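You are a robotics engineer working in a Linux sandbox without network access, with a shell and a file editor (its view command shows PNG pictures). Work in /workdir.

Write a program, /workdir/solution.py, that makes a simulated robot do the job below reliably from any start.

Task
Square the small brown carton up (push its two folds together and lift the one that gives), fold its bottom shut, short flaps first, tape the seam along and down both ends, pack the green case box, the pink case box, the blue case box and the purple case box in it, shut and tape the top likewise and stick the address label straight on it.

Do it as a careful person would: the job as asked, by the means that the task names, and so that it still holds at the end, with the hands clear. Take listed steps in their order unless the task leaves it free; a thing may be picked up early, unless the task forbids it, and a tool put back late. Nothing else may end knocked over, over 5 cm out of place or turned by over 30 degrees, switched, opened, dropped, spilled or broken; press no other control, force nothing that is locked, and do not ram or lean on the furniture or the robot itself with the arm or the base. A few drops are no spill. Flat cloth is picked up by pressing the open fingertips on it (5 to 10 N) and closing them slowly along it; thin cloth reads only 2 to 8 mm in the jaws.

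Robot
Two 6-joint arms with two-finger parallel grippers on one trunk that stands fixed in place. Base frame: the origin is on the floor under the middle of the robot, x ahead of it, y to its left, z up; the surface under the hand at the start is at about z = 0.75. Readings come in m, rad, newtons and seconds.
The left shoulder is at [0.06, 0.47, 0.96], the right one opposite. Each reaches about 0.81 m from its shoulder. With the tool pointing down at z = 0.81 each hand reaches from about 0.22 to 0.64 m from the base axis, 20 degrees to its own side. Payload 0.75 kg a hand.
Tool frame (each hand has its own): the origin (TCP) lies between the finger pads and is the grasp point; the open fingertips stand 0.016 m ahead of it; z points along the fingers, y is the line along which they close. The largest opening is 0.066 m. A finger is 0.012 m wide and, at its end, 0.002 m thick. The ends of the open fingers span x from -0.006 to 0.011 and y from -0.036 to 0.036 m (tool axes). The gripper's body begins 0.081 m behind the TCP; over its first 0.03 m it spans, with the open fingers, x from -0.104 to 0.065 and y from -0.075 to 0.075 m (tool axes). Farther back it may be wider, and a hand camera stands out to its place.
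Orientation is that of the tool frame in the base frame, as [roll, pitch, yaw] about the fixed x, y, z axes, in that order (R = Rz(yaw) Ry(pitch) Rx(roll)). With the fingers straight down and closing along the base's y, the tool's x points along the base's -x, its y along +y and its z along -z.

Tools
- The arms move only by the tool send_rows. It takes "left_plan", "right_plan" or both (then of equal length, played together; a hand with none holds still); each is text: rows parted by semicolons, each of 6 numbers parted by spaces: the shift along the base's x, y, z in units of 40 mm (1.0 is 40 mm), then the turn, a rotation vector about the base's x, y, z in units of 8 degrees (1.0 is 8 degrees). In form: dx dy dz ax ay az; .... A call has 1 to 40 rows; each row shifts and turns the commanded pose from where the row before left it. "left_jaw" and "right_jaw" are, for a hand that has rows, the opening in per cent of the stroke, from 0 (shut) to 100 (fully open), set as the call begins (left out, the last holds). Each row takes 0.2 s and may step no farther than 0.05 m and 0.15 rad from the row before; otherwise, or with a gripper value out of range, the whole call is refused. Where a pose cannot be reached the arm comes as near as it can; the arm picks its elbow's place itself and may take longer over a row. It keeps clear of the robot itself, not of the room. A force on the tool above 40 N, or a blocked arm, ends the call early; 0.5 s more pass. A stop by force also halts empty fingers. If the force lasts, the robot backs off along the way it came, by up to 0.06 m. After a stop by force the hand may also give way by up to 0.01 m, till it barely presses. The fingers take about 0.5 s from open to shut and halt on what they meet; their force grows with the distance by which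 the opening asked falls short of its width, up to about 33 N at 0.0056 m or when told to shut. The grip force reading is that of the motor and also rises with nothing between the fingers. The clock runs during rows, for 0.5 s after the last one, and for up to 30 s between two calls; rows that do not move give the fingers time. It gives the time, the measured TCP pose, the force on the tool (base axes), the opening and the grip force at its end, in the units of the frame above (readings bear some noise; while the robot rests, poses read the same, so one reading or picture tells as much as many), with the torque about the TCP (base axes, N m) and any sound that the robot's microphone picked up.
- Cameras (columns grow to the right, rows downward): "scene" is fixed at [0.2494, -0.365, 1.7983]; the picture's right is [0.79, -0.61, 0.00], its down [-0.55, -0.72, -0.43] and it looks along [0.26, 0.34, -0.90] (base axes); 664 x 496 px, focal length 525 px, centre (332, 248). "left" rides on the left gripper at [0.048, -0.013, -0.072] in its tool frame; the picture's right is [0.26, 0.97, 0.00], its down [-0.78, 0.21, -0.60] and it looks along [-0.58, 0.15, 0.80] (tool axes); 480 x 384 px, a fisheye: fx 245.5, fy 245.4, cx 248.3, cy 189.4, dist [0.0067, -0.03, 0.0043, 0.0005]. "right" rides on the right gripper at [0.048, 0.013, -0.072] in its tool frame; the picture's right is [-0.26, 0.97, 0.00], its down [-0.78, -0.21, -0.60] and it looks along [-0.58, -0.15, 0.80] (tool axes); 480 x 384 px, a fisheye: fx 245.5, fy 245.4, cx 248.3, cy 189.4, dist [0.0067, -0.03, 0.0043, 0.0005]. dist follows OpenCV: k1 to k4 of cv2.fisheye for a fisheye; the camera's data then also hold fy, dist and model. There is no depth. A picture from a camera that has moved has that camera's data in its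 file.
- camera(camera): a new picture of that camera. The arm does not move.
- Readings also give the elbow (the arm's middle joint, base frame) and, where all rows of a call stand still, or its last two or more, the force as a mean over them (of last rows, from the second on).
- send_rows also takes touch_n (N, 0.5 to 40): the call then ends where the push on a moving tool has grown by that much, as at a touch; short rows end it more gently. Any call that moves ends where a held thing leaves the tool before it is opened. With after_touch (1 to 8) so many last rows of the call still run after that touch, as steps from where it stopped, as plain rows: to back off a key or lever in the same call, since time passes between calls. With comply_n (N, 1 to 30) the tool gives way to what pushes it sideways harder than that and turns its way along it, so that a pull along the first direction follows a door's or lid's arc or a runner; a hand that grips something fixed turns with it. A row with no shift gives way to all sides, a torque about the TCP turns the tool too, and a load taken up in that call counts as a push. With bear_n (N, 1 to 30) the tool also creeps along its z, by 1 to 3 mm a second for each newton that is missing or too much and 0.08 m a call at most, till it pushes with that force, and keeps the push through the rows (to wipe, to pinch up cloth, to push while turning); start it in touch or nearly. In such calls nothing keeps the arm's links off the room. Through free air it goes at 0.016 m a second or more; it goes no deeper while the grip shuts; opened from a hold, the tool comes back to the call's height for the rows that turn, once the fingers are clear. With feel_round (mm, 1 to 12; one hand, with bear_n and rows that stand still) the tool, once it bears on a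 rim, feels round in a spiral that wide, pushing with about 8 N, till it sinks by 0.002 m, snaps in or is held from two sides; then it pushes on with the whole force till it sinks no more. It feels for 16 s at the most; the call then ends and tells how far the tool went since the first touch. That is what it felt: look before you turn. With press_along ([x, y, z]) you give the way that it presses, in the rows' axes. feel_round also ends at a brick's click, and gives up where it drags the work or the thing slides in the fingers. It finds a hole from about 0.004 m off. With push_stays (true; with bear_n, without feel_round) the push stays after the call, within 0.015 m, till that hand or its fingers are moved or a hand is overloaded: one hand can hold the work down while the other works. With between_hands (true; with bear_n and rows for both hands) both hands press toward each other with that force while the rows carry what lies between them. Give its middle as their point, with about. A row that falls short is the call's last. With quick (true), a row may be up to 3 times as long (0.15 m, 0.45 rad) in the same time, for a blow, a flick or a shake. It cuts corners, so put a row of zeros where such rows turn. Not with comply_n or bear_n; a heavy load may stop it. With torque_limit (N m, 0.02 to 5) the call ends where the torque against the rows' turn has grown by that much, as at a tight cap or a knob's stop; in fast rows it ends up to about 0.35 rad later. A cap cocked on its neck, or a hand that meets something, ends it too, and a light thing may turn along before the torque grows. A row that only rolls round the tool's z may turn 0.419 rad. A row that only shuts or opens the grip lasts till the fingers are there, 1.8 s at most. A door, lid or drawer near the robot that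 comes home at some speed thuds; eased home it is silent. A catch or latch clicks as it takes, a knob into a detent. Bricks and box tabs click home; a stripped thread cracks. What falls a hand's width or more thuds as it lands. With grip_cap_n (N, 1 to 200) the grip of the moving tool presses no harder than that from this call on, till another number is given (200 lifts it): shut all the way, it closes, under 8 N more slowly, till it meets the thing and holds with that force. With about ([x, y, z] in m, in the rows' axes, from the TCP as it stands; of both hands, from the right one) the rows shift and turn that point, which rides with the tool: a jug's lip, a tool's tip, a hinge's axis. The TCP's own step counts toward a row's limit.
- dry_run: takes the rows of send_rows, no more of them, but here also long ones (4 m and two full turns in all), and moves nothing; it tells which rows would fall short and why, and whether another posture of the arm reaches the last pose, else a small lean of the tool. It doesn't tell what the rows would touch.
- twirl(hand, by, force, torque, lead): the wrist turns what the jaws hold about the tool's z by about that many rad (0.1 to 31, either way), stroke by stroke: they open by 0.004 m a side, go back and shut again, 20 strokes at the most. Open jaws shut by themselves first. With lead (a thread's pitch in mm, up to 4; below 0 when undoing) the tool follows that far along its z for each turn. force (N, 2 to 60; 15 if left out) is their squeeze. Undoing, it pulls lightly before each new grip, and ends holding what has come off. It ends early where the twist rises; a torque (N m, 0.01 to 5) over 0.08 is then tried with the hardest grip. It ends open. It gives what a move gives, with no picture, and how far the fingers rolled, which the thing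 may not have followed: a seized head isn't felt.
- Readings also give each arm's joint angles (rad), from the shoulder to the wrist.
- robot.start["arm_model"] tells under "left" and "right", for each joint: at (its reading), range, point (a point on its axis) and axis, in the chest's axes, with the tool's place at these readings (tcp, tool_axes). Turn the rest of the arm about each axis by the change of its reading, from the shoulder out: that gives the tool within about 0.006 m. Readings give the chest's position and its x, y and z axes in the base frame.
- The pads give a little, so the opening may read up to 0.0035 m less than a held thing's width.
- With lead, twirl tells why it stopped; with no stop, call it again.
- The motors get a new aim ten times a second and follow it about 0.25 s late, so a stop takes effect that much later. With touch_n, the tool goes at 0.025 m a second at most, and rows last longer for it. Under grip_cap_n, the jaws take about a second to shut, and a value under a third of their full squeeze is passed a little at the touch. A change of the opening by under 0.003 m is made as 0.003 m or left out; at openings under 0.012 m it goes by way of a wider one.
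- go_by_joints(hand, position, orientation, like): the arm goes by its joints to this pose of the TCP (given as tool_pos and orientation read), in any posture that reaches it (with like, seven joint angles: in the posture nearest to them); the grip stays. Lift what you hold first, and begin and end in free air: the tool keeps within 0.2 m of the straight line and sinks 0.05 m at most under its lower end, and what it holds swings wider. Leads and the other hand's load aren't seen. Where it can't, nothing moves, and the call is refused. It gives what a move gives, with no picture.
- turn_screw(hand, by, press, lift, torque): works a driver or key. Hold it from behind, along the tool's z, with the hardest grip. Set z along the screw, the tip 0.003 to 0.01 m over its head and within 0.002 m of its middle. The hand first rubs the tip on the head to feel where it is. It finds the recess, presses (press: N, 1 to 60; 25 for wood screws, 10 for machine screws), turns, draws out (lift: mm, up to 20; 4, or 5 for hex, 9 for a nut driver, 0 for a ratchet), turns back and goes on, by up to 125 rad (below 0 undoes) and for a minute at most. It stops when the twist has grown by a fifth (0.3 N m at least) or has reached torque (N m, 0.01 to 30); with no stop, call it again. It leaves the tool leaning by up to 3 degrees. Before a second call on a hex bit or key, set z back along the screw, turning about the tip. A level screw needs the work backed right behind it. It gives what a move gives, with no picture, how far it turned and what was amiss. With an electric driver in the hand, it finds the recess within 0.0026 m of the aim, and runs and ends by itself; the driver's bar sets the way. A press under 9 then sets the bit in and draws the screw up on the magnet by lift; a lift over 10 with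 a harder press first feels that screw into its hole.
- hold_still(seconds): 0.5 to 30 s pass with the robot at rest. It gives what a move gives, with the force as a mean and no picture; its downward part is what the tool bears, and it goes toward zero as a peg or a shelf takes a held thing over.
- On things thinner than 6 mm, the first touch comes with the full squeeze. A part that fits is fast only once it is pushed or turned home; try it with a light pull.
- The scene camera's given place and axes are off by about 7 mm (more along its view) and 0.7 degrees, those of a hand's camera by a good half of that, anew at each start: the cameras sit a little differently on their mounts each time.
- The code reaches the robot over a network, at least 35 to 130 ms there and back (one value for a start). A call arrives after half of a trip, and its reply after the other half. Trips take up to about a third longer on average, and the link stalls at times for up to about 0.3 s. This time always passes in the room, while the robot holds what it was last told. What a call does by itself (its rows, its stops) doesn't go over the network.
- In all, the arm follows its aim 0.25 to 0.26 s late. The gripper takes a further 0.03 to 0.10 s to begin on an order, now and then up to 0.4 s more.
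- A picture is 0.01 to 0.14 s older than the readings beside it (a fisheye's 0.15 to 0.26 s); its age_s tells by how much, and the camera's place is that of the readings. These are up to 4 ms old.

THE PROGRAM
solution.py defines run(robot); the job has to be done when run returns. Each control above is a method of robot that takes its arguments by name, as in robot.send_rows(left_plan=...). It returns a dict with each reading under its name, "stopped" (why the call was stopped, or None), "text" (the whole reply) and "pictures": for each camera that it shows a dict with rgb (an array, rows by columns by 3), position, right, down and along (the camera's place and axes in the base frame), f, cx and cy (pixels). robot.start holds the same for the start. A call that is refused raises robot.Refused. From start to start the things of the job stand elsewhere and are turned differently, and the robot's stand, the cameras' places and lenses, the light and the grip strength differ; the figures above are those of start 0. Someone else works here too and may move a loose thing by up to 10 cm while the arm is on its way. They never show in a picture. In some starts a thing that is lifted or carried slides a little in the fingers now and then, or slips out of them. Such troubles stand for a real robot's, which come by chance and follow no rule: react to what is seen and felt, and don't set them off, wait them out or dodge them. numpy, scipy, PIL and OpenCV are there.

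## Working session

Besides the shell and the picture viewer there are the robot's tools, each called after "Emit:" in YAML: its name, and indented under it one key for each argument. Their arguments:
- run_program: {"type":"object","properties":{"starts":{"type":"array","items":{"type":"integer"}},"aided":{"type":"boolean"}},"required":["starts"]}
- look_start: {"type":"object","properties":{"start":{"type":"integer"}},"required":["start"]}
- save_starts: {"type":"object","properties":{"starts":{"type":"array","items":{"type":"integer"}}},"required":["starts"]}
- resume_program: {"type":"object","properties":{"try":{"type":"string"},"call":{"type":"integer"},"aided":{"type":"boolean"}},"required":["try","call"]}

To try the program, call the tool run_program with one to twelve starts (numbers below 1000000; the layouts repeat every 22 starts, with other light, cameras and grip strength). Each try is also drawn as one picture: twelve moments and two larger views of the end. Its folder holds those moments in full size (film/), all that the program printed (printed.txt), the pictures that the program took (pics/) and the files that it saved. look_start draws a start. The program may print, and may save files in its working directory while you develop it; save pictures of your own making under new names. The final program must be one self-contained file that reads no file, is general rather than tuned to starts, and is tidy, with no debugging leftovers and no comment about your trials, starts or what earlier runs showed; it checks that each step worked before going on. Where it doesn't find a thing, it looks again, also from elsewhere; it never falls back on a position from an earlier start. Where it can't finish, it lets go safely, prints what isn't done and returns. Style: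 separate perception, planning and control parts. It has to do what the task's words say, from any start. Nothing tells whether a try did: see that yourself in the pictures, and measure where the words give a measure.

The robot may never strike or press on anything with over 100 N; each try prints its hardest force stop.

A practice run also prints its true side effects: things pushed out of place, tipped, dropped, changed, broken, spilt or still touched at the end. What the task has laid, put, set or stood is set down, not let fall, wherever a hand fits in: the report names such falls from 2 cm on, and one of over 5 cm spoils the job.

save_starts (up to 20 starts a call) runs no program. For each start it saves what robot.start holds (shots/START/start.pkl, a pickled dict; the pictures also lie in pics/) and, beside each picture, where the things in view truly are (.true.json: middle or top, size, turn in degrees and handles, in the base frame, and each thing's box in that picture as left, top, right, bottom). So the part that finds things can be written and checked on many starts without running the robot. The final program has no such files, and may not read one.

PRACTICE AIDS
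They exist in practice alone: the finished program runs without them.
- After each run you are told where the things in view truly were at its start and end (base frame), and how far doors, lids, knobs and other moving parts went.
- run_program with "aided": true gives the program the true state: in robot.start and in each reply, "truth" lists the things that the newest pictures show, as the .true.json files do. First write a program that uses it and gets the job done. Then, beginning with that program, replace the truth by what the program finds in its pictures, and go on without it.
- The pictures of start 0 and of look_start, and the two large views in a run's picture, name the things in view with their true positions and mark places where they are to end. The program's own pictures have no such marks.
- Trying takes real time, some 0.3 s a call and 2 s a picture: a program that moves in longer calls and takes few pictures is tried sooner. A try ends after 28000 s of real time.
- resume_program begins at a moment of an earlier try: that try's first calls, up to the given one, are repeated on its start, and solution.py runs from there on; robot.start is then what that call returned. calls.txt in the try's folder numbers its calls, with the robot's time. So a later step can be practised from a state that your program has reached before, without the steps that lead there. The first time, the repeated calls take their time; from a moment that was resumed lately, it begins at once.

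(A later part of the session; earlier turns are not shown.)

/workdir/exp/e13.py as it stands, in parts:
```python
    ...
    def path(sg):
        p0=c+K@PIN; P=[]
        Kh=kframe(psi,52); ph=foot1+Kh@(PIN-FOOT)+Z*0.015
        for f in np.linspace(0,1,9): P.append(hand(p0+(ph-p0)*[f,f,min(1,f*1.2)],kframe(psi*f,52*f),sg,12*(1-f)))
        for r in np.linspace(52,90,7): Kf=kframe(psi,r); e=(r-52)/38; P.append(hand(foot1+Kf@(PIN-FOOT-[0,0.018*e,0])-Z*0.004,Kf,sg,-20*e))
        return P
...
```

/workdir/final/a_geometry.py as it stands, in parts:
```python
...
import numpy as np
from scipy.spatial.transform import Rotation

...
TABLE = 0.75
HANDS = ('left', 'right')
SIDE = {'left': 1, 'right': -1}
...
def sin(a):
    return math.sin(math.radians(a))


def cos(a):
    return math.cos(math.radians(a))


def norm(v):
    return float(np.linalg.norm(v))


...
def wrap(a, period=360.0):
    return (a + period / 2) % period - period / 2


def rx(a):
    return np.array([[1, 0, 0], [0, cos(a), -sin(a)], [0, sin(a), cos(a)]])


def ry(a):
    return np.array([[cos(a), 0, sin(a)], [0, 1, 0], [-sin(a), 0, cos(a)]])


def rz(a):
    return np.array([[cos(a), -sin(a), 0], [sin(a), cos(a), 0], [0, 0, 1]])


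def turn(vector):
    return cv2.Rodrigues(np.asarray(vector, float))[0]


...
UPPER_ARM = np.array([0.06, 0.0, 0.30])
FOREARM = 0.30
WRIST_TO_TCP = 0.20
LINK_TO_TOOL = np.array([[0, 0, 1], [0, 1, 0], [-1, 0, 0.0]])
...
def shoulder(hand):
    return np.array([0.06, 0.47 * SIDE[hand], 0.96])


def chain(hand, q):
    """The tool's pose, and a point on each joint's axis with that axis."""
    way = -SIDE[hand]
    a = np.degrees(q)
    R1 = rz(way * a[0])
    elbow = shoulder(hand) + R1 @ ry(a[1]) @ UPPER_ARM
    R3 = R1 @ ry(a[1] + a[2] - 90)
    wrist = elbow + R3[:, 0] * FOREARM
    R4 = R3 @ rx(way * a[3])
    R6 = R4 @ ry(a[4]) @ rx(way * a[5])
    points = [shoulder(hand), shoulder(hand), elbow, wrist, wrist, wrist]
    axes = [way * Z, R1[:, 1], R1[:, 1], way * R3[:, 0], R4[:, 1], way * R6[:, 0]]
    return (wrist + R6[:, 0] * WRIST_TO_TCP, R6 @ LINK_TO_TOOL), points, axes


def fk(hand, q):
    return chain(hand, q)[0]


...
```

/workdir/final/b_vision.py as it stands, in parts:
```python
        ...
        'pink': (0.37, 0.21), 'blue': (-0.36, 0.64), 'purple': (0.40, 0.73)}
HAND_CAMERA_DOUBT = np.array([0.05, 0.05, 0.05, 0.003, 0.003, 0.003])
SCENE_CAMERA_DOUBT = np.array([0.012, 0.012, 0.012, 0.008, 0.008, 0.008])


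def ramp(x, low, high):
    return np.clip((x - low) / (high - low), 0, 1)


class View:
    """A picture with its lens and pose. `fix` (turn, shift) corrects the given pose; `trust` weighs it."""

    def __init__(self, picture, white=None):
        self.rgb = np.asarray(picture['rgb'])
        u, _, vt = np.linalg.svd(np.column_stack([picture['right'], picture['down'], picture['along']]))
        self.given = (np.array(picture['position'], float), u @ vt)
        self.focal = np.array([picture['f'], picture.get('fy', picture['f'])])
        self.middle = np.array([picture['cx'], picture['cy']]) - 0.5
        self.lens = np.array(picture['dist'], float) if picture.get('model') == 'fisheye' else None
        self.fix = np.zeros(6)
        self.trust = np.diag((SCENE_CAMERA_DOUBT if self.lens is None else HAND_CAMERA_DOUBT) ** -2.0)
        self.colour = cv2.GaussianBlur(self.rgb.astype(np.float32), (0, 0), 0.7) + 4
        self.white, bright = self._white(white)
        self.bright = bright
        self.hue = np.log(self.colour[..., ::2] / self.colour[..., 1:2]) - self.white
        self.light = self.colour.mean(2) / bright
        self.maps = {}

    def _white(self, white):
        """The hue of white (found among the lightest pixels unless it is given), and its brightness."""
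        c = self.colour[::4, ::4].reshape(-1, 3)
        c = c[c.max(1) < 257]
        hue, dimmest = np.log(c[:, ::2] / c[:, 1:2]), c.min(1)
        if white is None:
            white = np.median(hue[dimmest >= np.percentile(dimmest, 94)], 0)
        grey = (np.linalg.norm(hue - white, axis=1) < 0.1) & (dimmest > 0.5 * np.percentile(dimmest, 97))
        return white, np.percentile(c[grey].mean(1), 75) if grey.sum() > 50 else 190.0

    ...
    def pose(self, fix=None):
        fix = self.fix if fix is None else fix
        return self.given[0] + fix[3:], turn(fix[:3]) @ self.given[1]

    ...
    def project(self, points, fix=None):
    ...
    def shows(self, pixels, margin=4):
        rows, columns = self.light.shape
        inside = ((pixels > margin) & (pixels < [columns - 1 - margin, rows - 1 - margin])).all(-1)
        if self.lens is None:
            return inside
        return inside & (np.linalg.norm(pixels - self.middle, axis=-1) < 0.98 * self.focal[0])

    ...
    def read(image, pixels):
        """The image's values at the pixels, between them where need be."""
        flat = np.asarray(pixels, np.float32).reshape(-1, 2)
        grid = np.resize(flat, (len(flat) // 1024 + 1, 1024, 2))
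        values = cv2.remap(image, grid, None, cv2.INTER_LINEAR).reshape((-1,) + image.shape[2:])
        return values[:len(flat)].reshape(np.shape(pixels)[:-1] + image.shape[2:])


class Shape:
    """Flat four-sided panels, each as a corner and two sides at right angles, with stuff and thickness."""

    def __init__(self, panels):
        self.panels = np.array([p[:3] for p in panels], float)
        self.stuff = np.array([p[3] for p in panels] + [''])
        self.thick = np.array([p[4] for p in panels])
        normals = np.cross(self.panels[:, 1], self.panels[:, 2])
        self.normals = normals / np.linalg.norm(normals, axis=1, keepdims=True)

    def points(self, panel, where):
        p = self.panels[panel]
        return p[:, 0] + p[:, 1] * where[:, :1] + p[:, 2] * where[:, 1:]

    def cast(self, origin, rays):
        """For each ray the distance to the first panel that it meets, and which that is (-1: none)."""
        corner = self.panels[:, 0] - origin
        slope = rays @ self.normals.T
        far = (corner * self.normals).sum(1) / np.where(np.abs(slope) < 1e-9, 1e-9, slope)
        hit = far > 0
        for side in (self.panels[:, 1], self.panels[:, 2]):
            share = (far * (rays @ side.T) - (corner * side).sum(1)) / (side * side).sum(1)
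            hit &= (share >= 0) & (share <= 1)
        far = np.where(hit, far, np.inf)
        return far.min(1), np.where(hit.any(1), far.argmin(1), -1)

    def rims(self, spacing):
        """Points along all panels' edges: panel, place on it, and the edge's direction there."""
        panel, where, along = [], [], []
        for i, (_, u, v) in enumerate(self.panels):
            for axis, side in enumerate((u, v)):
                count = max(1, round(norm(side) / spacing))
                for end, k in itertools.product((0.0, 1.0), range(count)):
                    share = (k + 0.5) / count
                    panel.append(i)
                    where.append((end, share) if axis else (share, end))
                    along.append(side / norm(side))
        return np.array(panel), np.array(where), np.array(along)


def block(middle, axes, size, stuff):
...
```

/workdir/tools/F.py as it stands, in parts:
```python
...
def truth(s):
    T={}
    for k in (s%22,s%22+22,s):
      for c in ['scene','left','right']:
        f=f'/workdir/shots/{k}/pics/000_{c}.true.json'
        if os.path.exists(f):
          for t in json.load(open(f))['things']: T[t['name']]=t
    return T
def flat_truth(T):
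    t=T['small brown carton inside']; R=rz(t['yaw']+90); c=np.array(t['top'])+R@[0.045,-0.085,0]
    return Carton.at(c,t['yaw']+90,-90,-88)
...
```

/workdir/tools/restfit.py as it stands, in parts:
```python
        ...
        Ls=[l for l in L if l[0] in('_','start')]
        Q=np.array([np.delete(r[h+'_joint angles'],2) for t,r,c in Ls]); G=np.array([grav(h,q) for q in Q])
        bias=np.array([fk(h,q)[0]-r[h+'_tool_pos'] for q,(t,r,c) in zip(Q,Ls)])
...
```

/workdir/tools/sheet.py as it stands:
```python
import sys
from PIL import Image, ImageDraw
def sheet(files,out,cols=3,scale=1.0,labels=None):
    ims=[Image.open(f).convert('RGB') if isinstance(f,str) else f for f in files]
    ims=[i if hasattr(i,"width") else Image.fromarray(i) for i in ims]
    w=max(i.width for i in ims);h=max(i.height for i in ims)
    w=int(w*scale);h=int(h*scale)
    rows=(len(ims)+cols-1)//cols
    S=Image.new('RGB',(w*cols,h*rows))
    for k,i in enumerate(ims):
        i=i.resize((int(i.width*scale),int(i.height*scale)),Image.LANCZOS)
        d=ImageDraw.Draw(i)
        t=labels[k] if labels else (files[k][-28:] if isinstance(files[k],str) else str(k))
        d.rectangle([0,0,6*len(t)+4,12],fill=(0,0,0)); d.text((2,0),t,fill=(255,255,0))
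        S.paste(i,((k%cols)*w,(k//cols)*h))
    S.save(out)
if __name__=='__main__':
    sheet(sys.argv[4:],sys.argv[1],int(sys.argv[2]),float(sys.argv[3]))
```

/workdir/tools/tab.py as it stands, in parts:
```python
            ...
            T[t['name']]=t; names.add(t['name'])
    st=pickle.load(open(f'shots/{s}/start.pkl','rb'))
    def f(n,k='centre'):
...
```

View /workdir/view/a.png

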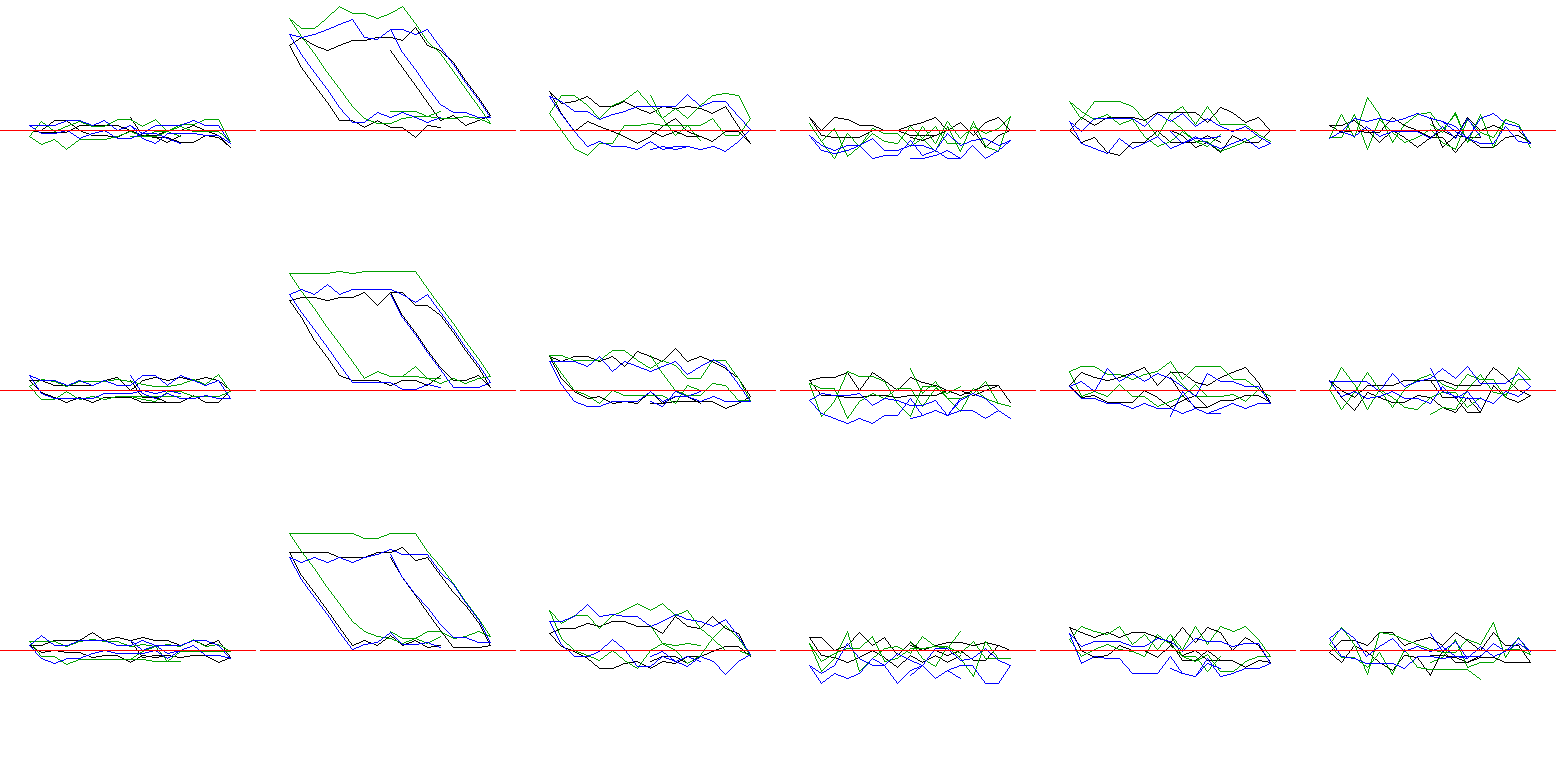

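```bash
cd /workdir
python3 - <<'E'
exec(open('tools/F.py').read())
for s in range(22):
    T=truth(s); k=flat_truth(T); f=T['label feeder']; g=T.get('red tape gun',{'centre':[0,0]})
    print(s,'C %.0f %.0f %.0f'%(*k.middle[:2]*1e3,k.yaw),'| F %.0f %.0f %.0f'%(*np.array(f['centre'][:2])*1e3,f['yaw']+90),'| G %.0f %.0f'%tuple(np.array(g['centre'][:2])*1e3),'|',' ; '.join('%.0f %.0f %.0f'%(*np.array(T[c+' case box']['centre'][:2])*1e3,wrap(T[c+' case box']['yaw'],180)) for c in COLOURS))
E
python3 - <<'E'
exec(open('tools/F.py').read())
ims=[]
for f,b in (('shots/0/pics/000_scene.png',(430,390,600,496)),('shots/10/pics/000_scene.png',(400,150,560,260)),('shots/29/pics/000_scene.png',(520,160,664,360)),('shots/1/pics/000_left.png',(160,190,280,290))):
    i=Image.open(f).convert('RGB').crop(b); k=480/max(i.size); ims.append(i.resize((int(i.width*k),int(i.height*k)),Image.BICUBIC))
sheet(ims,'view/a.png',4,0.9)
E
```

```text
0 C 495 -141 -2 | F 680 106 14 | G 0 0 | 535 256 60 ; 374 186 5 ; 501 141 14 ; 690 -155 26
1 C 480 -170 0 | F 651 160 0 | G 499 -503 | 346 102 -41 ; 376 240 -10 ; 487 139 -90 ; 692 -273 -83
2 C 445 -136 -17 | F 673 168 30 | G 0 0 | 392 154 -82 ; 309 292 46 ; 506 171 63 ; 628 -281 67Traceback (most recent call last):
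  File "<stdin>", line 3, in <module>
KeyError: 'label feeder'
```

View /workdir/view/a.png

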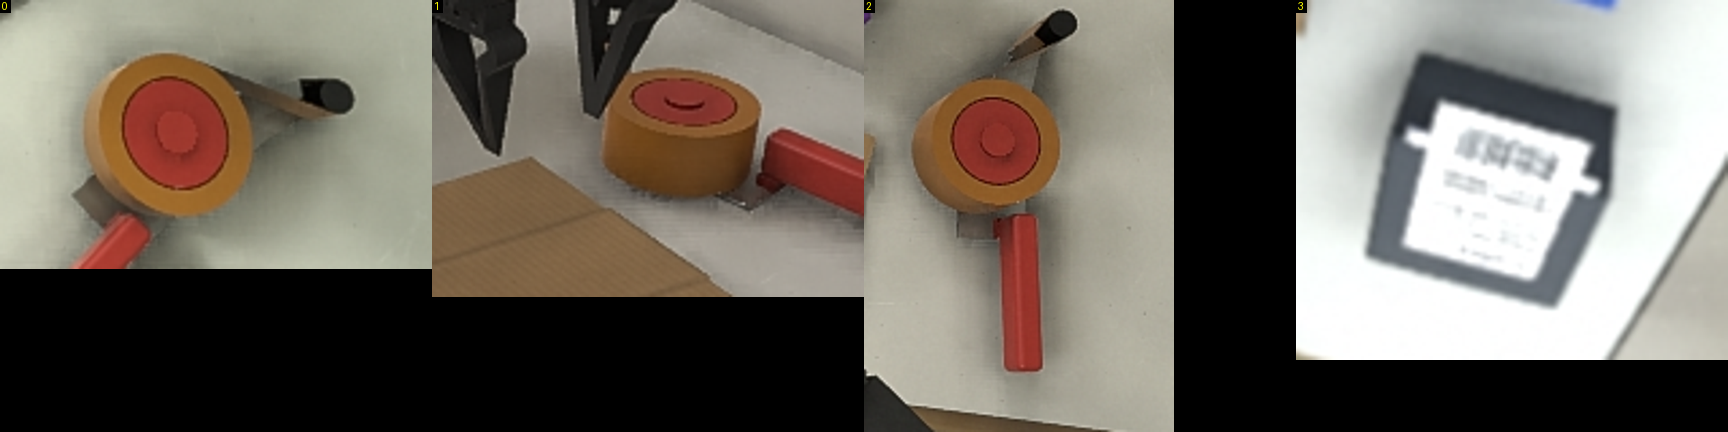

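```bash
cd /workdir; python3 - <<'E'
s=open('final/b_vision.py').read()
head=s[:s.index("class View:")]
head=head.replace("""HAND_CAMERA_DOUBT = np.array([0.05, 0.05, 0.05, 0.003, 0.003, 0.003])
SCENE_CAMERA_DOUBT = np.array([0.012, 0.012, 0.012, 0.008, 0.008, 0.008])
""","")
body='''class View:
    """A picture with its lens and the camera's pose; `fix` (a turn and a shift) corrects that pose."""

    def __init__(self, picture, pose, white=None):
        self.rgb = np.asarray(picture['rgb'])
        self.given, self.fix = pose, np.zeros(6)
        self.focal = np.array([picture['f'], picture.get('fy', picture['f'])])
        self.middle = np.array([picture['cx'], picture['cy']]) - 0.5
        self.lens = np.array(picture['dist'], float) if picture.get('model') == 'fisheye' else None
        self.colour = cv2.GaussianBlur(self.rgb.astype(np.float32), (0, 0), 0.7) + 4
        self.white, bright = self._white(white)
        self.hue = np.log(self.colour[..., ::2] / self.colour[..., 1:2]) - self.white
        self.light = self.colour.mean(2) / bright
        self.maps = {}

'''+s[s.index("    def _white(self"):s.index("class Shape:")]
shape='''class Shape:
    """Flat panels, each a corner and two sides at right angles, with its stuff and thickness."""

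    def __init__(self, panels, stuff, thick):
        self.panels, self.stuff, self.thick = np.asarray(panels, float), list(stuff), np.asarray(thick, float)
        normals = np.cross(self.panels[:, 1], self.panels[:, 2])
        self.normals = normals / np.linalg.norm(normals, axis=1, keepdims=True)

    @classmethod
    def joined(cls, shapes):
        return cls(np.concatenate([s.panels for s in shapes]), sum((s.stuff for s in shapes), []),
                   np.concatenate([s.thick for s in shapes]))

    @classmethod
    def block(cls, middle, size, stuff='', axes=np.eye(3)):
        sides = axes.T * np.array(size)[:, None]
        corner = np.array(middle) - sides.sum(0) / 2
        return cls([(corner + sides[k] * end, sides[k - 1], sides[k - 2]) for k in range(3) for end in (0, 1)],
                   [stuff] * 6, [0] * 6)

    @classmethod
    def drum(cls, middle, radius, height, stuff, sides=14):
        """A cylinder about z, as a prism whose ends are each a fan of strips."""
        panels, half, radius = [], math.pi / sides * radius, radius * 0.993
        for k in range(sides):
            out, round_ = rz(360 * k / sides)[:, :2].T
            corner = np.array(middle) + out * radius - round_ * half - Z * height / 2
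            panels.append((corner, 2 * half * round_, height * Z))
            if k < sides / 2:
                panels += [(corner + end * height * Z, 2 * half * round_, -2 * radius * out) for end in (0, 1)]
        return cls(panels, [stuff] * len(panels), [0] * len(panels))

    def placed(self, place, axes):
        panels = self.panels @ axes.T
        panels[:, 0] += place
        return Shape(panels, self.stuff, self.thick)

    def points(self, panel, where):
        p = self.panels[panel]
        return p[:, 0] + p[:, 1] * where[:, :1] + p[:, 2] * where[:, 1:]

    def cast(self, origin, rays):
        """For each ray the distance to the first panel that it meets, and which that is (-1: none)."""
        corner = self.panels[:, 0] - origin
        slope = rays @ self.normals.T
        far = (corner * self.normals).sum(1) / np.where(np.abs(slope) < 1e-9, 1e-9, slope)
        hit = far > 0
        for side in (self.panels[:, 1], self.panels[:, 2]):
            share = (far * (rays @ side.T) - (corner * side).sum(1)) / (side * side).sum(1)
            hit &= (share >= 0) & (share <= 1)
        far = np.where(hit, far, np.inf)
        return far.min(1), np.where(hit.any(1), far.argmin(1), -1)

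    def distance(self, points):
        """How far each point is from the nearest panel."""
        corner, square = self.panels[:, 0], 0.0
        for side in (self.panels[:, 1], self.panels[:, 2]):
            length = np.linalg.norm(side, axis=1)
            along = (points @ side.T - (corner * side).sum(1)) / length
            square = square + (along - np.clip(along, 0, length)) ** 2
        square = square + (points @ self.normals.T - (corner * self.normals).sum(1)) ** 2
        return (np.sqrt(square) - self.thick / 2).min(-1)

    def rims(self, spacing):
        """Points along the panels' edges: panel, place on it, and the edge's direction there."""
        lengths = np.linalg.norm(self.panels[:, 1:], axis=2).ravel()
        counts = np.maximum(1, np.round(lengths / spacing)).astype(int)
        side = np.repeat(np.arange(len(counts)), counts)
        share = (np.arange(len(side)) - np.repeat(np.cumsum(counts) - counts, counts) + 0.5) / counts[side]
        side, share, end = np.tile(side, 2), np.tile(share, 2), np.repeat([0.0, 1.0], len(side))
        where = np.where(side[:, None] % 2, np.column_stack([end, share]), np.column_stack([share, end]))
        return side // 2, where, self.panels[side // 2, 1 + side % 2] / lengths[side, None]


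class Edges:
    """The edges of a shape that a view should show, with the stuff on either side of them."""

    def __init__(self, view, shape, fix, spacing=0.008):
        place = view.pose(fix)[0]
        panel, where, along = shape.rims(spacing)
        points = shape.points(panel, where)
        far = np.linalg.norm(points - place, axis=1)
        keep = np.flatnonzero(view.shows(view.project(points, fix)))
        keep = keep[shape.cast(place, (points[keep] - place) / far[keep, None])[0] > far[keep] - 0.002]
        keep = keep[np.unique(np.round(points[keep] * 2000), axis=0, return_index=True)[1]]
        panel, where, points = panel[keep], where[keep], points[keep]
        pixels = view.project(points, fix)
        tangent = view.project(points + 0.001 * along[keep], fix) - pixels
        across = tangent[:, ::-1] * [1, -1] / np.maximum(np.linalg.norm(tangent, axis=1, keepdims=True), 1e-9)
        rays = [view.rays(pixels + s * across, fix) for s in (-0.7, 0.7)]
        (far_a, a), (far_b, b) = [shape.cast(place, r) for r in rays]
        stuff = np.array(shape.stuff + [''])
        bent = np.abs((shape.normals[a] * shape.normals[b]).sum(1)) < 0.85
        apart = np.abs(np.minimum(far_a, 9) - np.minimum(far_b, 9)) > 0.015
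        differ = stuff[a] != stuff[b]
        keep = differ | ((a != b) & (bent | apart))
        outward = (rays[1] - rays[0]) * ((b < 0) * 1.0 - (a < 0))[:, None]
        lift = np.sign((outward * shape.normals[panel]).sum(1)) * shape.thick[panel] / 2
        self.view, self.panel, self.where, self.across = view, panel[keep], where[keep], across[keep]
        self.lift, self.sides, self.outline = lift[keep], (stuff[a][keep], stuff[b][keep]), differ[keep]

    def points(self, shape, first=0, chosen=slice(None)):
        """The edge points on that shape, whose panels are counted from `first` on."""
        panel = self.panel[chosen] - first
        return shape.points(panel, self.where[chosen]) + shape.normals[panel] * self.lift[chosen, None]

    def search(self, pixels, reach):
        """Across each edge: how far off the picture's edge is, how clear it is, and whether an arm hides it."""
        view, steps = self.view, np.arange(-reach - 3, reach + 4)
        spots = pixels[:, None] + steps[None, :, None] * self.across[:, None]
        colour = np.log(view.read(view.colour, spots) + 10)
        change = np.linalg.norm(colour[:, 4:-2] - colour[:, 2:-4], axis=2)
        before, after = slice(1, -5), slice(5, -1)
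        agrees = np.zeros(change.shape)
        for stuff in (set(self.sides[0]) | set(self.sides[1])) - {''}:
            like = view.read(view.like(stuff), spots)
            a, b = (self.sides[0] == stuff)[:, None], (self.sides[1] == stuff)[:, None]
            step = (like[:, before] - like[:, after]) * (a * 1.0 - b)
            agrees = np.maximum(agrees, np.where(a & b, like[:, before] * like[:, after], step))
        dark = view.read(view.like('dark'), spots)
        hidden = np.maximum(dark[:, before] * (self.sides[0] != 'dark')[:, None],
                            dark[:, after] * (self.sides[1] != 'dark')[:, None])
        score = agrees * (1 - hidden) * change / (change + 0.15) * np.exp(-0.4 * (steps[3:-3] / reach) ** 2)
        row, best = np.arange(len(score)), score.argmax(1)
        for _ in range(3):
            best = np.clip(best, 1, score.shape[1] - 2)
            left, peak, right = [change[row, best + k] for k in (-1, 0, 1)]
            off = best - reach + np.clip(0.5 * (right - left) / np.maximum(2 * peak - left - right, 1e-6), -0.6, 0.6)
            best = best + np.argmax([left, peak, right], 0) - 1
        return off, ramp(score.max(1), 0.12, 0.35), hidden[:, reach] > 0.5


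class Fit:
    """The numbers of some models and a view's fix, fitted to the edges in that view.

    `models` maps names to (build, numbers, indices of the free numbers). The unknowns are the fix and then each
    model's free numbers; `mean` and `covariance` tell what is known of them before, and `state` starts there."""

    def __init__(self, view, models, mean, covariance, reaches, start=None):
        self.view, self.models, self.mean, self.prior = view, models, mean, np.linalg.inv(covariance)
        self.state, self.nudge = (mean if start is None else start).copy(), 0.02 * np.sqrt(np.diag(covariance))
        ends = 6 + np.cumsum([len(free) for _, _, free in models.values()])
        self.slots = {name: np.arange(end - len(models[name][2]), end) for name, end in zip(models, ends)}
        self.covariance, self.agreed, self.shown = covariance, dict.fromkeys(models, 0), dict.fromkeys(models, 0)
        for reach in reaches:
            self._improve(reach)

    def numbers(self, name, state=None):
        _, numbers, free = self.models[name]
        numbers = np.array(numbers, float)
        numbers[free] = (self.state if state is None else state)[self.slots[name]]
        return numbers

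    def match(self, name):
        """The share of the thing's outline, as far as no arm hides it, that lies on an edge in the picture."""
        return self.agreed[name] / max(1, self.shown[name])

    def _improve(self, reach):
        view, fix = self.view, self.state[:6]
        shapes = {name: build(self.numbers(name)) for name, (build, _, _) in self.models.items()}
        whole = Shape.joined(list(shapes.values()))
        edges = Edges(view, whole, fix)
        if not len(edges.panel):
            return
        points = edges.points(whole)
        pixels = view.project(points, fix)
        off, clear, hidden = edges.search(pixels, reach)
        slope, nudges, own, first = np.zeros((len(off), len(self.state))), np.diag(self.nudge), {}, 0
        for j in range(6):
            slope[:, j] = ((view.project(points, fix + nudges[j, :6]) - pixels) * edges.across).sum(1)
        for name, shape in shapes.items():
            mine = own[name] = (edges.panel >= first) & (edges.panel < first + len(shape.panels))
            for j in self.slots[name] if mine.any() else ():
                moved = edges.points(self.models[name][0](self.numbers(name, self.state + nudges[j])), first, mine)
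                slope[mine, j] = ((view.project(moved, fix) - pixels[mine]) * edges.across[mine]).sum(1)
            first += len(shape.panels)
        slope /= self.nudge
        step, left = np.zeros(len(self.state)), off
        for width in np.array([0.6, 0.4, 0.28, 0.2, 0.2]) * max(reach, 4):
            weight = clear * np.where(edges.outline, 1, 0.35) / (1 + (left / width) ** 2) ** 2 / max(1.5, width) ** 2
            self.covariance = np.linalg.inv(slope.T @ (slope * weight[:, None]) + self.prior)
            step = self.covariance @ (slope.T @ (weight * off) + self.prior @ (self.mean - self.state))
            left = off - slope @ step
        self.state += step
        good = (np.abs(left) < 1.6) & (clear > 0.3)
        for name, mine in own.items():
            self.agreed[name] = int((good & mine & edges.outline).sum())
            self.shown[name] = int(((good | ~hidden) & mine & edges.outline).sum())


def patches(view, stuffs, height, radius, count=3):
    """The places on a level over the work table where most of these stuffs show within a patch of that radius."""
    cell = 0.005
    grid = np.stack(np.meshgrid(np.arange(0.1, 0.9, cell), np.arange(-0.9, 0.7, cell), [height], indexing='ij'), -1)[:, :, 0]
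    pixels = view.project(grid)
    amount = sum(view.read(view.like(stuff), pixels) for stuff in stuffs) * view.shows(pixels)
    score = cv2.GaussianBlur(amount, (0, 0), 0.5 * radius / cell) - cv2.GaussianBlur(amount, (0, 0), 1.3 * radius / cell)
    score[(grid[..., 0] < 0.23) | (grid[..., 0] > 0.80)] = 0
    found = []
    while len(found) < count and score.max() > 0.04:
        found.append(grid.reshape(-1, 3)[score.argmax()])
        score[np.linalg.norm(grid - found[-1], axis=2) < 1.5 * radius] = 0
    return found


def slide_to_fit(view, shape, middle, shift, swing, step=0.008):
    """The level shift and the turn about `middle` that lay the shape's outline best on the picture."""
    edges, stuff = Edges(view, shape, view.fix, 0.014), shape.stuff[0]
    way = ((edges.sides[0] == stuff) & (edges.sides[1] == '')) * 1.0 - ((edges.sides[1] == stuff) & (edges.sides[0] == ''))
    if np.count_nonzero(way) < 6:
        return np.zeros(3)
    points = edges.points(shape)[way != 0]
    blur = 0.6 * step * view.focal[0] / norm(middle - view.pose()[0])
    image = cv2.GaussianBlur(view.like(stuff), (0, 0), blur)
    pixels, far = view.project(points), np.linalg.norm(points - view.pose()[0], axis=1, keepdims=True)
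    out = (view.rays(pixels + 1.2 * blur * (edges.across * way[:, None])[way != 0]) - view.rays(pixels)) * far
    line = np.arange(-round(shift / step), round(shift / step) + 1) * step
    shifts = np.array([(a, b, 0) for a in line for b in line if math.hypot(a, b) <= shift + step / 2])
    turns = round(math.radians(swing) * np.linalg.norm((points - middle)[:, :2], axis=1).max() / step / 1.4)
    best, result = -1.0, np.zeros(3)
    for angle in np.arange(-turns, turns + 1) * swing / max(turns, 1):
        inner, outer = [view.read(image, view.project(middle + (points - middle + s * out) @ rz(angle).T + shifts[:, None]))
                        for s in (-1, 1)]
        score = (inner - outer).mean(1) - 0.15 * np.linalg.norm(shifts, axis=1)
        if score.max() > best:
            best, result = score.max(), np.array([*shifts[score.argmax()][:2], angle])
    return result


'''
body=body.replace("        self.bright = bright\n","")
open('final/b_vision.py','w').write(head+body+shape)
E
cat > final/c_things.py <<'E'
# ---- The things of the job; the numbers of each begin with x, y, height and yaw ----------

CARD = 0.0035
HALF_LENGTH, HALF_WIDTH = 0.120, 0.085
LONG_RIM, SHORT_RIM = 0.0505, 0.047
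FLAP = 0.085
LEFT, NEAR, RIGHT, FAR = range(4)
ROLL, SHEAR, UPPER, LOWER = 4, 5, slice(6, 10), slice(10, 14)
BOX = np.array([0.100, 0.054, 0.038])
COLOURS = ('green', 'pink', 'blue', 'purple')
LABEL = np.array([0.114, 0.076])
LABEL_ON_FEEDER = np.array([-0.026, 0.0, 0.0752])


class Carton:
    """The carton, from x, y, lift, yaw, roll, shear and the angles of its four upper and four lower flaps.

    At roll 0 it stands on an end, its long way along the yawed y axis. At roll -90 it lies on a long wall with
    the 'upper' flaps toward the robot. Shear is 0 when it is square and -88 when it is flat. A flap is at 0 in
    line with its wall and at 90 when shut. The lowest point is `lift` above the table."""

    def __init__(self, numbers):
        self.numbers = np.array(numbers, float)
        x, y, lift, self.yaw, self.roll, self.shear = self.numbers[:6]
        self.upper, self.lower = self.numbers[UPPER], self.numbers[LOWER]
        self.along, self.near, self.up = (rz(self.yaw) @ ry(self.roll) @ np.column_stack([Y, -X, Z])).T
        side, end = self.along, self.near * cos(self.shear) - self.along * sin(self.shear)
        end_out = self.along * cos(self.shear) + self.near * sin(self.shear)
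        walls = np.array([side * HALF_LENGTH, end * HALF_WIDTH, -side * HALF_LENGTH, -end * HALF_WIDTH])
        out, halves = np.array([end_out, self.near, -end_out, -self.near]), np.roll(walls, -1, 0)
        rims = np.array([[SHORT_RIM], [LONG_RIM]] * 2) * self.up
        panels = [np.stack([walls - halves - rims + out * CARD / 2, 2 * halves, 2 * rims], 1)]
        halves = halves * (1 - 0.003 / np.linalg.norm(halves, axis=1, keepdims=True))
        for way, angles in ((1, self.upper), (-1, self.lower)):
            c, s = np.cos(np.radians(angles))[:, None], np.sin(np.radians(angles))[:, None]
            corner = walls - halves + way * rims + (out * c + way * self.up * s) * CARD / 2
            panels.append(np.stack([corner, 2 * halves, FLAP * (way * self.up * c - out * s)], 1))
        shape = Shape(np.concatenate(panels), ['card'] * 12, [CARD] * 12)
        heights = shape.panels[:, :, 2]
        lowest = (heights[:, 0] + np.minimum(heights[:, 1:], 0).sum(1) - np.abs(shape.normals[:, 2]) * CARD / 2).min()
        self.middle = np.array([x, y, TABLE + lift - lowest])
        self.shape = shape.placed(self.middle, np.eye(3))


def carton_shape(numbers):
    return Carton(numbers).shape


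def rigid_pose(numbers):
    """The pose of a rigid thing, from x, y, z, yaw, pitch and roll."""
    return np.array(numbers[:3]), rz(numbers[3]) @ ry(numbers[4]) @ rx(numbers[5])


def rigid_numbers(pose):
    return np.r_[pose[0], Rotation.from_matrix(pose[1]).as_euler('ZYX', degrees=True)]


def rigid(shape):
    return lambda numbers: shape.placed(*rigid_pose(numbers))


# The tape gun's frame has its origin in the roller; the handle lies along -x, and the tape runs under -y.
GUN_ROLL = np.array([-0.1045, 0.059, 0.0])
GUN_HANDLE = np.array([-0.231, 0.0335, 0.0])
GUN_HEIGHT = TABLE + 0.029
GUN = Shape.joined([Shape.drum(GUN_ROLL, 0.054, 0.048, 'tape', 18), Shape.drum(GUN_ROLL, 0.0375, 0.050, 'red'),
                    Shape.block(GUN_HANDLE, (0.128, 0.021, 0.033), 'red'), Shape.drum((0, 0, 0), 0.012, 0.052, 'dark', 8)])
FEEDER = Shape.joined([Shape.block((0, 0, 0.0375), (0.118, 0.120, 0.075), 'dark'),
                       Shape([(LABEL_ON_FEEDER - [*LABEL / 2, 0], LABEL[0] * X, LABEL[1] * Y)], ['white'], [0])])
BUILD = {'carton': carton_shape, 'gun': rigid(GUN), 'feeder': rigid(FEEDER),
         **{colour: rigid(Shape.block((0, 0, 0), BOX, colour)) for colour in COLOURS}}

# ---- What is known -----------------------------------------------------------------------

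JOINT_DOUBT = np.radians([1.2, 0.7, 0.9, 3.0, 2.0, 3.0])
MOUNT_DOUBT = np.r_[np.radians([0.45] * 3), [0.004] * 3]
SCENE_DOUBT = np.r_[np.radians([0.7] * 3), [0.009] * 3]
PICTURE_DOUBT = {'left': np.r_[np.radians([0.3] * 3), [0.0015] * 3], 'scene': np.r_[np.radians([0.03] * 3), [0.0005] * 3]}
PICTURE_DOUBT['right'] = PICTURE_DOUBT['left']


class World:
    """One estimate, as a Kalman filter, of the joints' offsets, the cameras' mounts and the things' numbers."""

    def __init__(self):
        self.mean, self.covariance = np.zeros(0), np.zeros((0, 0))
        self.slots, self.things, self.whites = {}, {}, {}
        self._add('scene', np.zeros(6), SCENE_DOUBT)
        for hand in HANDS:
            self._add(hand, np.zeros(12), np.r_[JOINT_DOUBT, MOUNT_DOUBT])

    def _add(self, name, values, doubt):
        self.slots[name] = len(self.mean) + np.arange(len(values))
        self.mean = np.r_[self.mean, values]
        self.covariance = block_diag(self.covariance, np.diag(np.square(doubt)))

    def forget(self, name):
        if self.things.pop(name, None):
            kept = np.delete(np.arange(len(self.mean)), self.slots.pop(name))
            self.mean, self.covariance = self.mean[kept], self.covariance[np.ix_(kept, kept)]
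            self.slots = {other: np.searchsorted(kept, slot) for other, slot in self.slots.items()}

    def expect(self, name, numbers, doubt):
        """Sets a thing's numbers anew, each with how far it may be off (0: not at all)."""
        self.forget(name)
        free = np.flatnonzero(doubt)
        self.things[name] = (np.array(numbers, float), free)
        self._add(name, np.array(numbers, float)[free], np.array(doubt, float)[free])

    def __contains__(self, name):
        return name in self.things

    def __getitem__(self, name):
        numbers, free = self.things[name]
        numbers = numbers.copy()
        numbers[free] = self.mean[self.slots[name]]
        return numbers

    def doubt(self, name):
        numbers, free = self.things[name]
        doubt = np.zeros(len(numbers))
        doubt[free] = np.sqrt(np.diag(self.covariance)[self.slots[name]])
        return doubt

    def shape(self, name):
        return BUILD[name](self[name])

    def offsets(self, hand):
        """What has to be added to an arm's joint readings."""
        return self.mean[self.slots[hand][:6]]

    def view(self, camera, picture, joints=None):
        """The picture at the camera's estimated pose. Its `lever` tells how that pose hangs on the estimate."""
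        u, _, vt = np.linalg.svd(np.column_stack([picture['right'], picture['down'], picture['along']]))
        place, axes, own = np.array(picture['position'], float), u @ vt, self.mean[self.slots[camera]]
        if camera == 'scene':
            place, axes, lever = place + own[3:], turn(own[:3]) @ axes, np.eye(6)
        else:
            read_at, read_axes = fk(camera, joints)
            (at, tool), points, joint_axes = chain(camera, joints + own[:6])
            place = at + tool @ (read_axes.T @ (place - read_at) + own[9:])
            axes = tool @ turn(own[6:9]) @ read_axes.T @ axes
            lever = np.hstack([np.vstack([joint_axes.T, np.cross(joint_axes, place - points).T]), block_diag(tool, tool)])
        view = View(picture, (place, axes), self.whites.get(camera))
        view.camera, view.lever = camera, lever
        self.whites[camera] = view.white
        return view

    def _fit(self, view, names, reaches=None, start=None):
        """A fit of those things to the view; also how its unknowns hang on the estimate, and their covariance."""
        link = np.zeros((6, len(self.mean)))
        link[:, self.slots[view.camera]] = view.lever
        slots = np.concatenate([self.slots[name] for name in names])
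        link = np.vstack([link, np.eye(len(self.mean))[slots]])
        covariance = link @ self.covariance @ link.T
        covariance[:6, :6] += np.diag(PICTURE_DOUBT[view.camera] ** 2)
        if reaches is None:
            unsure = view.focal[0] * math.sqrt(np.trace(covariance[:3, :3]))
            reaches = ((24, 16) if unsure > 6 else ()) + (12, 8, 5, 3, 3)
        mean = np.r_[np.zeros(6), self.mean[slots]]
        models = {name: (BUILD[name], self[name], self.things[name][1]) for name in names}
        state = np.concatenate([view.fix] + [(start or {}).get(n, self[n])[self.things[n][1]] for n in names])
        return Fit(view, models, mean, covariance, reaches, state), link, covariance

    def _slid(self, view, name):
        """The thing's numbers, with its place and yaw searched for as widely as they are in doubt."""
        numbers, doubt, shape = self[name], self.doubt(name), self.shape(name)
        if doubt[:2].max() > 0.007:
            middle = np.r_[numbers[:2], shape.panels[:, 0, 2].mean()]
            numbers[[0, 1, 3]] += slide_to_fit(view, shape, middle, 2.5 * doubt[:2].max(), min(90, 2.5 * doubt[3]))
        return numbers

    def learn(self, view):
        """Takes in a view. Gives for each thing True (seen), False (not where it should be) or None (hidden)."""
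        verdict, names = {}, list(self.things)
        start = {name: self._slid(view, name) for name in names}
        while names:
            fit, link, before = self._fit(view, names, start=start)
            doubtful = [name for name in names if fit.match(name) < 0.5 and fit.shown[name]]
            if not doubtful:
                verdict.update({name: fit.agreed[name] >= 14 or None for name in names})
                gain = self.covariance @ link.T @ np.linalg.inv(before)
                self.mean = self.mean + gain @ (fit.state - fit.mean)
                self.covariance = self.covariance - gain @ (before - fit.covariance) @ gain.T
                view.fix = fit.state[:6].copy()
                break
            verdict.update({name: False if fit.shown[name] >= 20 else None for name in doubtful})
            names = [name for name in names if name not in doubtful]
        return verdict

    def try_out(self, view, name, guesses, doubt):
        """Takes, of these guesses at a thing's numbers, the one that suits the view best; tells if any does."""
        best, numbers = 0.0, None
        for guess in guesses:
            self.expect(name, guess, doubt)
            fit = self._fit(view, [name], (10, 6, 4, 3), {name: self._slid(view, name)})[0]
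            score = fit.match(name) ** 3 * fit.agreed[name] * (fit.match(name) > 0.6 and fit.agreed[name] >= 20)
            if score > best:
                best, numbers = score, fit.numbers(name)
        self.forget(name)
        if numbers is not None:
            self.expect(name, numbers, doubt)
        return numbers is not None

    def find(self, view, name):
        """Looks for a thing on the table all over a view."""
        if name == 'carton':
            guesses = [[*at[:2], 0, 0, -90, -88] + [0] * 8 for at in patches(view, ['card'], TABLE, 0.16, 1)]
            return self.try_out(view, name, guesses, [0.03, 0.03, 0, 14] + [0] * 10)
        if name == 'gun':
            guesses = [[*(at - rz(yaw) @ GUN_ROLL)[:2], GUN_HEIGHT, yaw, 0, 0] for yaw in range(0, 360, 20)
                       for at in patches(view, ['tape', 'red'], TABLE + 0.045, 0.055, 1)]
            return self.try_out(view, name, guesses, [0.007, 0.007, 0, 10, 0, 0])
        if name == 'feeder':
            guesses = [[*at[:2], TABLE, yaw, 0, 0] for at in patches(view, ['dark'], TABLE + 0.05, 0.08, 8) if at[0] > 0.5
                       for yaw in (-20, 20)]
            return self.try_out(view, name, guesses, [0.018, 0.018, 0, 10, 0, 0])
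        guesses = [[*at[:2], TABLE + BOX[2] / 2, 0, 0, 0] for at in patches(view, [name], TABLE + 0.025, 0.05)]
        return self.try_out(view, name, guesses, [0.016, 0.016, 0, 40, 0, 0])


E
python3 - <<'E'
s=open('/workdir/final/a_geometry.py').read()
s=s.replace("from scipy.spatial","from scipy.linalg import block_diag\nfrom scipy.spatial")
old=s[s.index("def chain(hand, q):"):s.index("def fk(hand")]
new='''def chain(hand, q):
    """The tool's pose, and a point on each joint's axis with that axis."""
    way = -SIDE[hand]
    a = np.degrees(q)
    R1 = rz(way * a[0])
    elbow = shoulder(hand) + R1 @ ry(a[1]) @ UPPER_ARM
    R3 = R1 @ ry(a[1] + a[2] - 90)
    wrist = elbow + R3[:, 0] * FOREARM
    R4 = R3 @ rx(way * a[3])
    R6 = R4 @ ry(a[4]) @ rx(way * a[5])
    points = np.array([shoulder(hand), shoulder(hand), elbow, wrist, wrist, wrist])
    axes = np.array([way * Z, R1[:, 1], R1[:, 1], way * R3[:, 0], R4[:, 1], way * R6[:, 0]])
    return (wrist + R6[:, 0] * WRIST_TO_TCP, R6 @ LINK_TO_TOOL), points, axes


'''
open('/workdir/final/a_geometry.py','w').write(s.replace(old,new))
E
cat > tools/F.py <<'E'
import sys,json,pickle,glob,os,time
sys.path.insert(0,'/workdir/tools')
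for f in sorted(glob.glob('/workdir/final/[a-y]_*.py')): exec(compile(open(f).read(),f,'exec'))
from PIL import Image
from sheet import sheet
np.set_printoptions(precision=4,suppress=True,linewidth=170)
def loadpic(path):
    d=json.load(open(path[:-4]+'.json')); d['rgb']=np.asarray(Image.open(path).convert('RGB')); return d
def truth(s):
    T={}
    for k in (s%22,s%22+22,s):
      for c in ['scene','left','right']:
        f=f'/workdir/shots/{k}/pics/000_{c}.true.json'
        if os.path.exists(f):
          for t in json.load(open(f))['things']: T[t['name']]=t
    return T
def true_numbers(T):
    o={}; t=T['small brown carton inside']; c=np.array(t['top'])+rz(t['yaw']+90)@[0.045,-0.085,0]; o['carton']=np.array([c[0],c[1],0,t['yaw']+90,-90,-88]+[0]*8)
    for c in COLOURS:
        t=T.get(c+' case box')
        if t: o[c]=np.array([*t['centre'],t['yaw'],0,0])
    t=T.get('address label')
    if t: o['feeder']=np.array([*(np.array(t['centre'])+rz(t['yaw']+90)@[.026,0,0])[:2],TABLE,t['yaw']+90,0,0])
    t=T.get('red tape gun')
    if t: o['gun']=np.array([*(np.array(t['centre'])+rz(t['yaw'])@[.1415,-.0505,0]),t['yaw'],0,0])
    return o
def overlay(view,shape,fix=None,scale=2,img=None,sp=0.006):
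    fix=view.fix if fix is None else fix
    if img is None: img=cv2.resize(view.rgb,None,fx=scale,fy=scale,interpolation=cv2.INTER_CUBIC)
    e=Edges(view,shape,fix,sp); uv=(view.project(e.points(shape),fix)+0.5)*scale-0.5
    for p,o in zip(uv,e.outline): cv2.circle(img,tuple(np.round(p*8).astype(int)),9,(255,0,0) if o else (0,255,255),-1,cv2.LINE_AA,3)
    return img
def whole(w): return Shape.joined([w.shape(n) for n in w.things])
def errs(w,N):
    return ' '.join('%s(%s)'%(n[:3],'-' if n not in w else '?' if n not in N else '%.0f %.0f %.1f'%(*(w[n]-N[n])[:2]*1e3,wrap(w[n][3]-N[n][3],180 if n in COLOURS else 360))) for n in BUILD)
E
cat > tools/t_find.py <<'E'
exec(open('tools/F.py').read())
for s in eval(sys.argv[1]):
    st=pickle.load(open(f'shots/{s}/start.pkl','rb')); N=true_numbers(truth(s)); w=World(); t=time.time(); o=''
    for c in ('scene','left','right'):
        v=w.view(c,st['pictures'][c],np.delete(st.get(c+'_joint angles',[0]*7),2))
        if c!='scene':
            r=w.learn(v); o+=' '+c[0]+':'+''.join({True:'+',False:'X',None:'.'}[r[n]] if n in r else ' ' for n in BUILD)
        else:
            for n in BUILD: w.find(v,n)
            r=w.learn(v); o+=' s:'+''.join({True:'+',False:'X',None:'.'}[r[n]] if n in r else ' ' for n in BUILD)
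    print(s,o,errs(w,N),'%.1fs'%(time.time()-t))
E
python3 tools/t_find.py "range(22)"
```

```text
0  s:+++ +++ l:+.+ ++. r:+++ +++ car(4 4 -1.6) gun(?) fee(7 0 0.2) gre(-) pin(10 6 -1.2) blu(11 4 -0.4) pur(4 -0 -1.5) 3.0s
1  s: +  +++ l: .  XX. r: +  .++ car(-) gun(1 -8 -0.2) fee(-) gre(-) pin(1 -6 0.2) blu(1 -6 -0.1) pur(2 -7 0.6) 2.2s
2  s: +  +++ l: .  +++ r: +  ..+ car(-) gun(?) fee(-) gre(-) pin(-0 -1 -0.9) blu(-0 -6 -0.6) pur(-6 -10 -0.9) 2.0s
3  s:++  +++ l:+.  ++. r:++  +.+ car(-13 -8 0.1) gun(?) fee(-) gre(-) pin(-13 -10 -0.1) blu(-15 -9 0.4) pur(-13 -8 0.0) 2.4s
4  s:+++ +++ l:... ... r:+++ .+. car(5 -12 0.7) gun(10 -10 1.6) fee(-2 -11 -0.2) gre(-) pin(0 -14 1.2) blu(1 -13 1.3) pur(2 -10 0.9) 2.5s
5  s:++ ++++ l:+. ++++ r:++ +.+. car(-7 -6 0.3) gun(?) fee(-) gre(-7 -7 -0.1) pin(-8 -8 0.1) blu(-7 -6 0.8) pur(-8 -7 1.0) 2.3s
6  s:+++ +++ l:+.+ ++. r:++. +++ car(-5 -3 -0.6) gun(?) fee(-5 -5 0.1) gre(-) pin(-1 -3 -0.8) blu(-2 -3 -0.9) pur(-7 -5 -0.2) 2.3s
7  s: ++  ++ l: .X  ++ r: ++  .+ car(-) gun(17 16 1.9) fee(4 12 1.2) gre(-) pin(-) blu(5 10 1.2) pur(13 12 1.3) 2.3s
8  s:++ ++++ l:+. .++. r:++ ..++ car(-1 8 1.3) gun(?) fee(-) gre(-236 -414 -86.0) pin(-6 4 1.4) blu(-7 7 1.3) pur(2 10 1.0) 2.6s
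9  s: + ++++ l: . .++. r: + ...+ car(-) gun(2 -1 -0.3) fee(-) gre(-237 -327 -70.1) pin(2 1 0.3) blu(4 1 0.6) pur(3 -1 0.3) 2.0s
10  s:+ ++ ++ l:+ X+ +. r:+ .+ ++ car(-2 -5 0.6) gun(-) fee(53 113 -30.2) gre(-2 -6 0.2) pin(-) blu(-1 -6 0.1) pur(-1 -6 -0.3) 2.5s
11  s:++  +++ l:+.  ++. r:+X  +.+ car(-5 -3 -0.3) gun(?) fee(-) gre(-) pin(-6 -3 0.2) blu(-6 -3 -0.5) pur(-5 -1 1.1) 2.6s
12  s: +  +++ l: .  ++. r: +  .++ car(-) gun(18 6 1.6) fee(-) gre(-) pin(-5 1 1.0) blu(1 4 1.8) pur(11 6 1.6) 2.0s
13  s:++  +++ l:+.  ++. r:++  ..+ car(2 -11 0.5) gun(?) fee(-) gre(-) pin(-0 -12 0.4) blu(-3 -13 1.9) pur(2 -10 0.8) 2.5s
14  s: +++ ++ l: .+. +. r: X+. .X car(-) gun(?) fee(-5 -10 0.1) gre(-124 -499 -77.3) pin(-) blu(-2 -9 -0.8) pur(-5 -12 -0.3) 2.6s
15  s:++ ++++ l:+. ++++ r:++ ++.+ car(-12 3 -0.2) gun(?) fee(-) gre(-8 2 0.1) pin(-7 4 2.8) blu(-9 1 -0.9) pur(-12 2 0.8) 2.6s
16  s: ++ +++ l: .. ... r: +. +.+ car(-) gun(?) fee(-19 -8 0.1) gre(-) pin(-18 -7 -0.7) blu(-19 -8 -0.5) pur(-20 -11 1.0) 2.2s
17  s:+++ +++ l:+.+ ++. r:++. .++ car(-8 -11 -1.3) gun(-15 -14 -2.0) fee(-4 -14 -0.2) gre(-) pin(-3 -11 -1.1) blu(-5 -17 -0.3) pur(-10 -17 -1.8) 3.0s
18  s: +  +++ l: .  ++. r: X  ++X car(-) gun(?) fee(-) gre(-) pin(-12 7 0.0) blu(-11 7 0.1) pur(-10 6 -0.3) 2.2s
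19  s: ++ +++ l: .+ ++. r: +. +++ car(-) gun(?) fee(-3 17 1.7) gre(-) pin(-3 13 0.6) blu(-2 15 0.9) pur(4 17 0.5) 2.3s
20  s:++++++  l:+..+++  r:++X..+  car(-2 19 0.1) gun(?) fee(-43 -255 -42.6) gre(-1 18 -0.5) pin(-2 18 -0.2) blu(-1 18 0.6) pur(-) 2.8s
21  s:++ ++++ l:+. +++. r:++ ++++ car(-6 2 0.6) gun(?) fee(-) gre(-7 1 0.3) pin(-8 2 0.1) blu(-8 2 -0.3) pur(-8 3 0.0) 2.6s
```

```bash
cd /workdir; python3 - <<'E'
exec(open('tools/F.py').read())
ims=[]
for s in (1,9,12):
    st=pickle.load(open(f'shots/{s}/start.pkl','rb')); w=World(); v=w.view('scene',st['pictures']['scene']); N=true_numbers(truth(s))
    m=(np.dstack([v.like('card'),v.like('green'),v.like('dark')])*255).astype(np.uint8)
    for st_,h,r,n,col in (('card',TABLE,.16,1,(255,255,0)),('green',TABLE+.025,.05,3,(255,255,255)),('dark',TABLE+.05,.08,8,(0,255,255))):
        for p in patches(v,[st_],h,r,n): cv2.circle(m,tuple(v.project(p).astype(int)),4,col,-1)
    ims+=[v.rgb,m]
sheet(ims[::2]+ims[1::2],'view/a.png',3,0.8)
E
```

```text
(no output)
```

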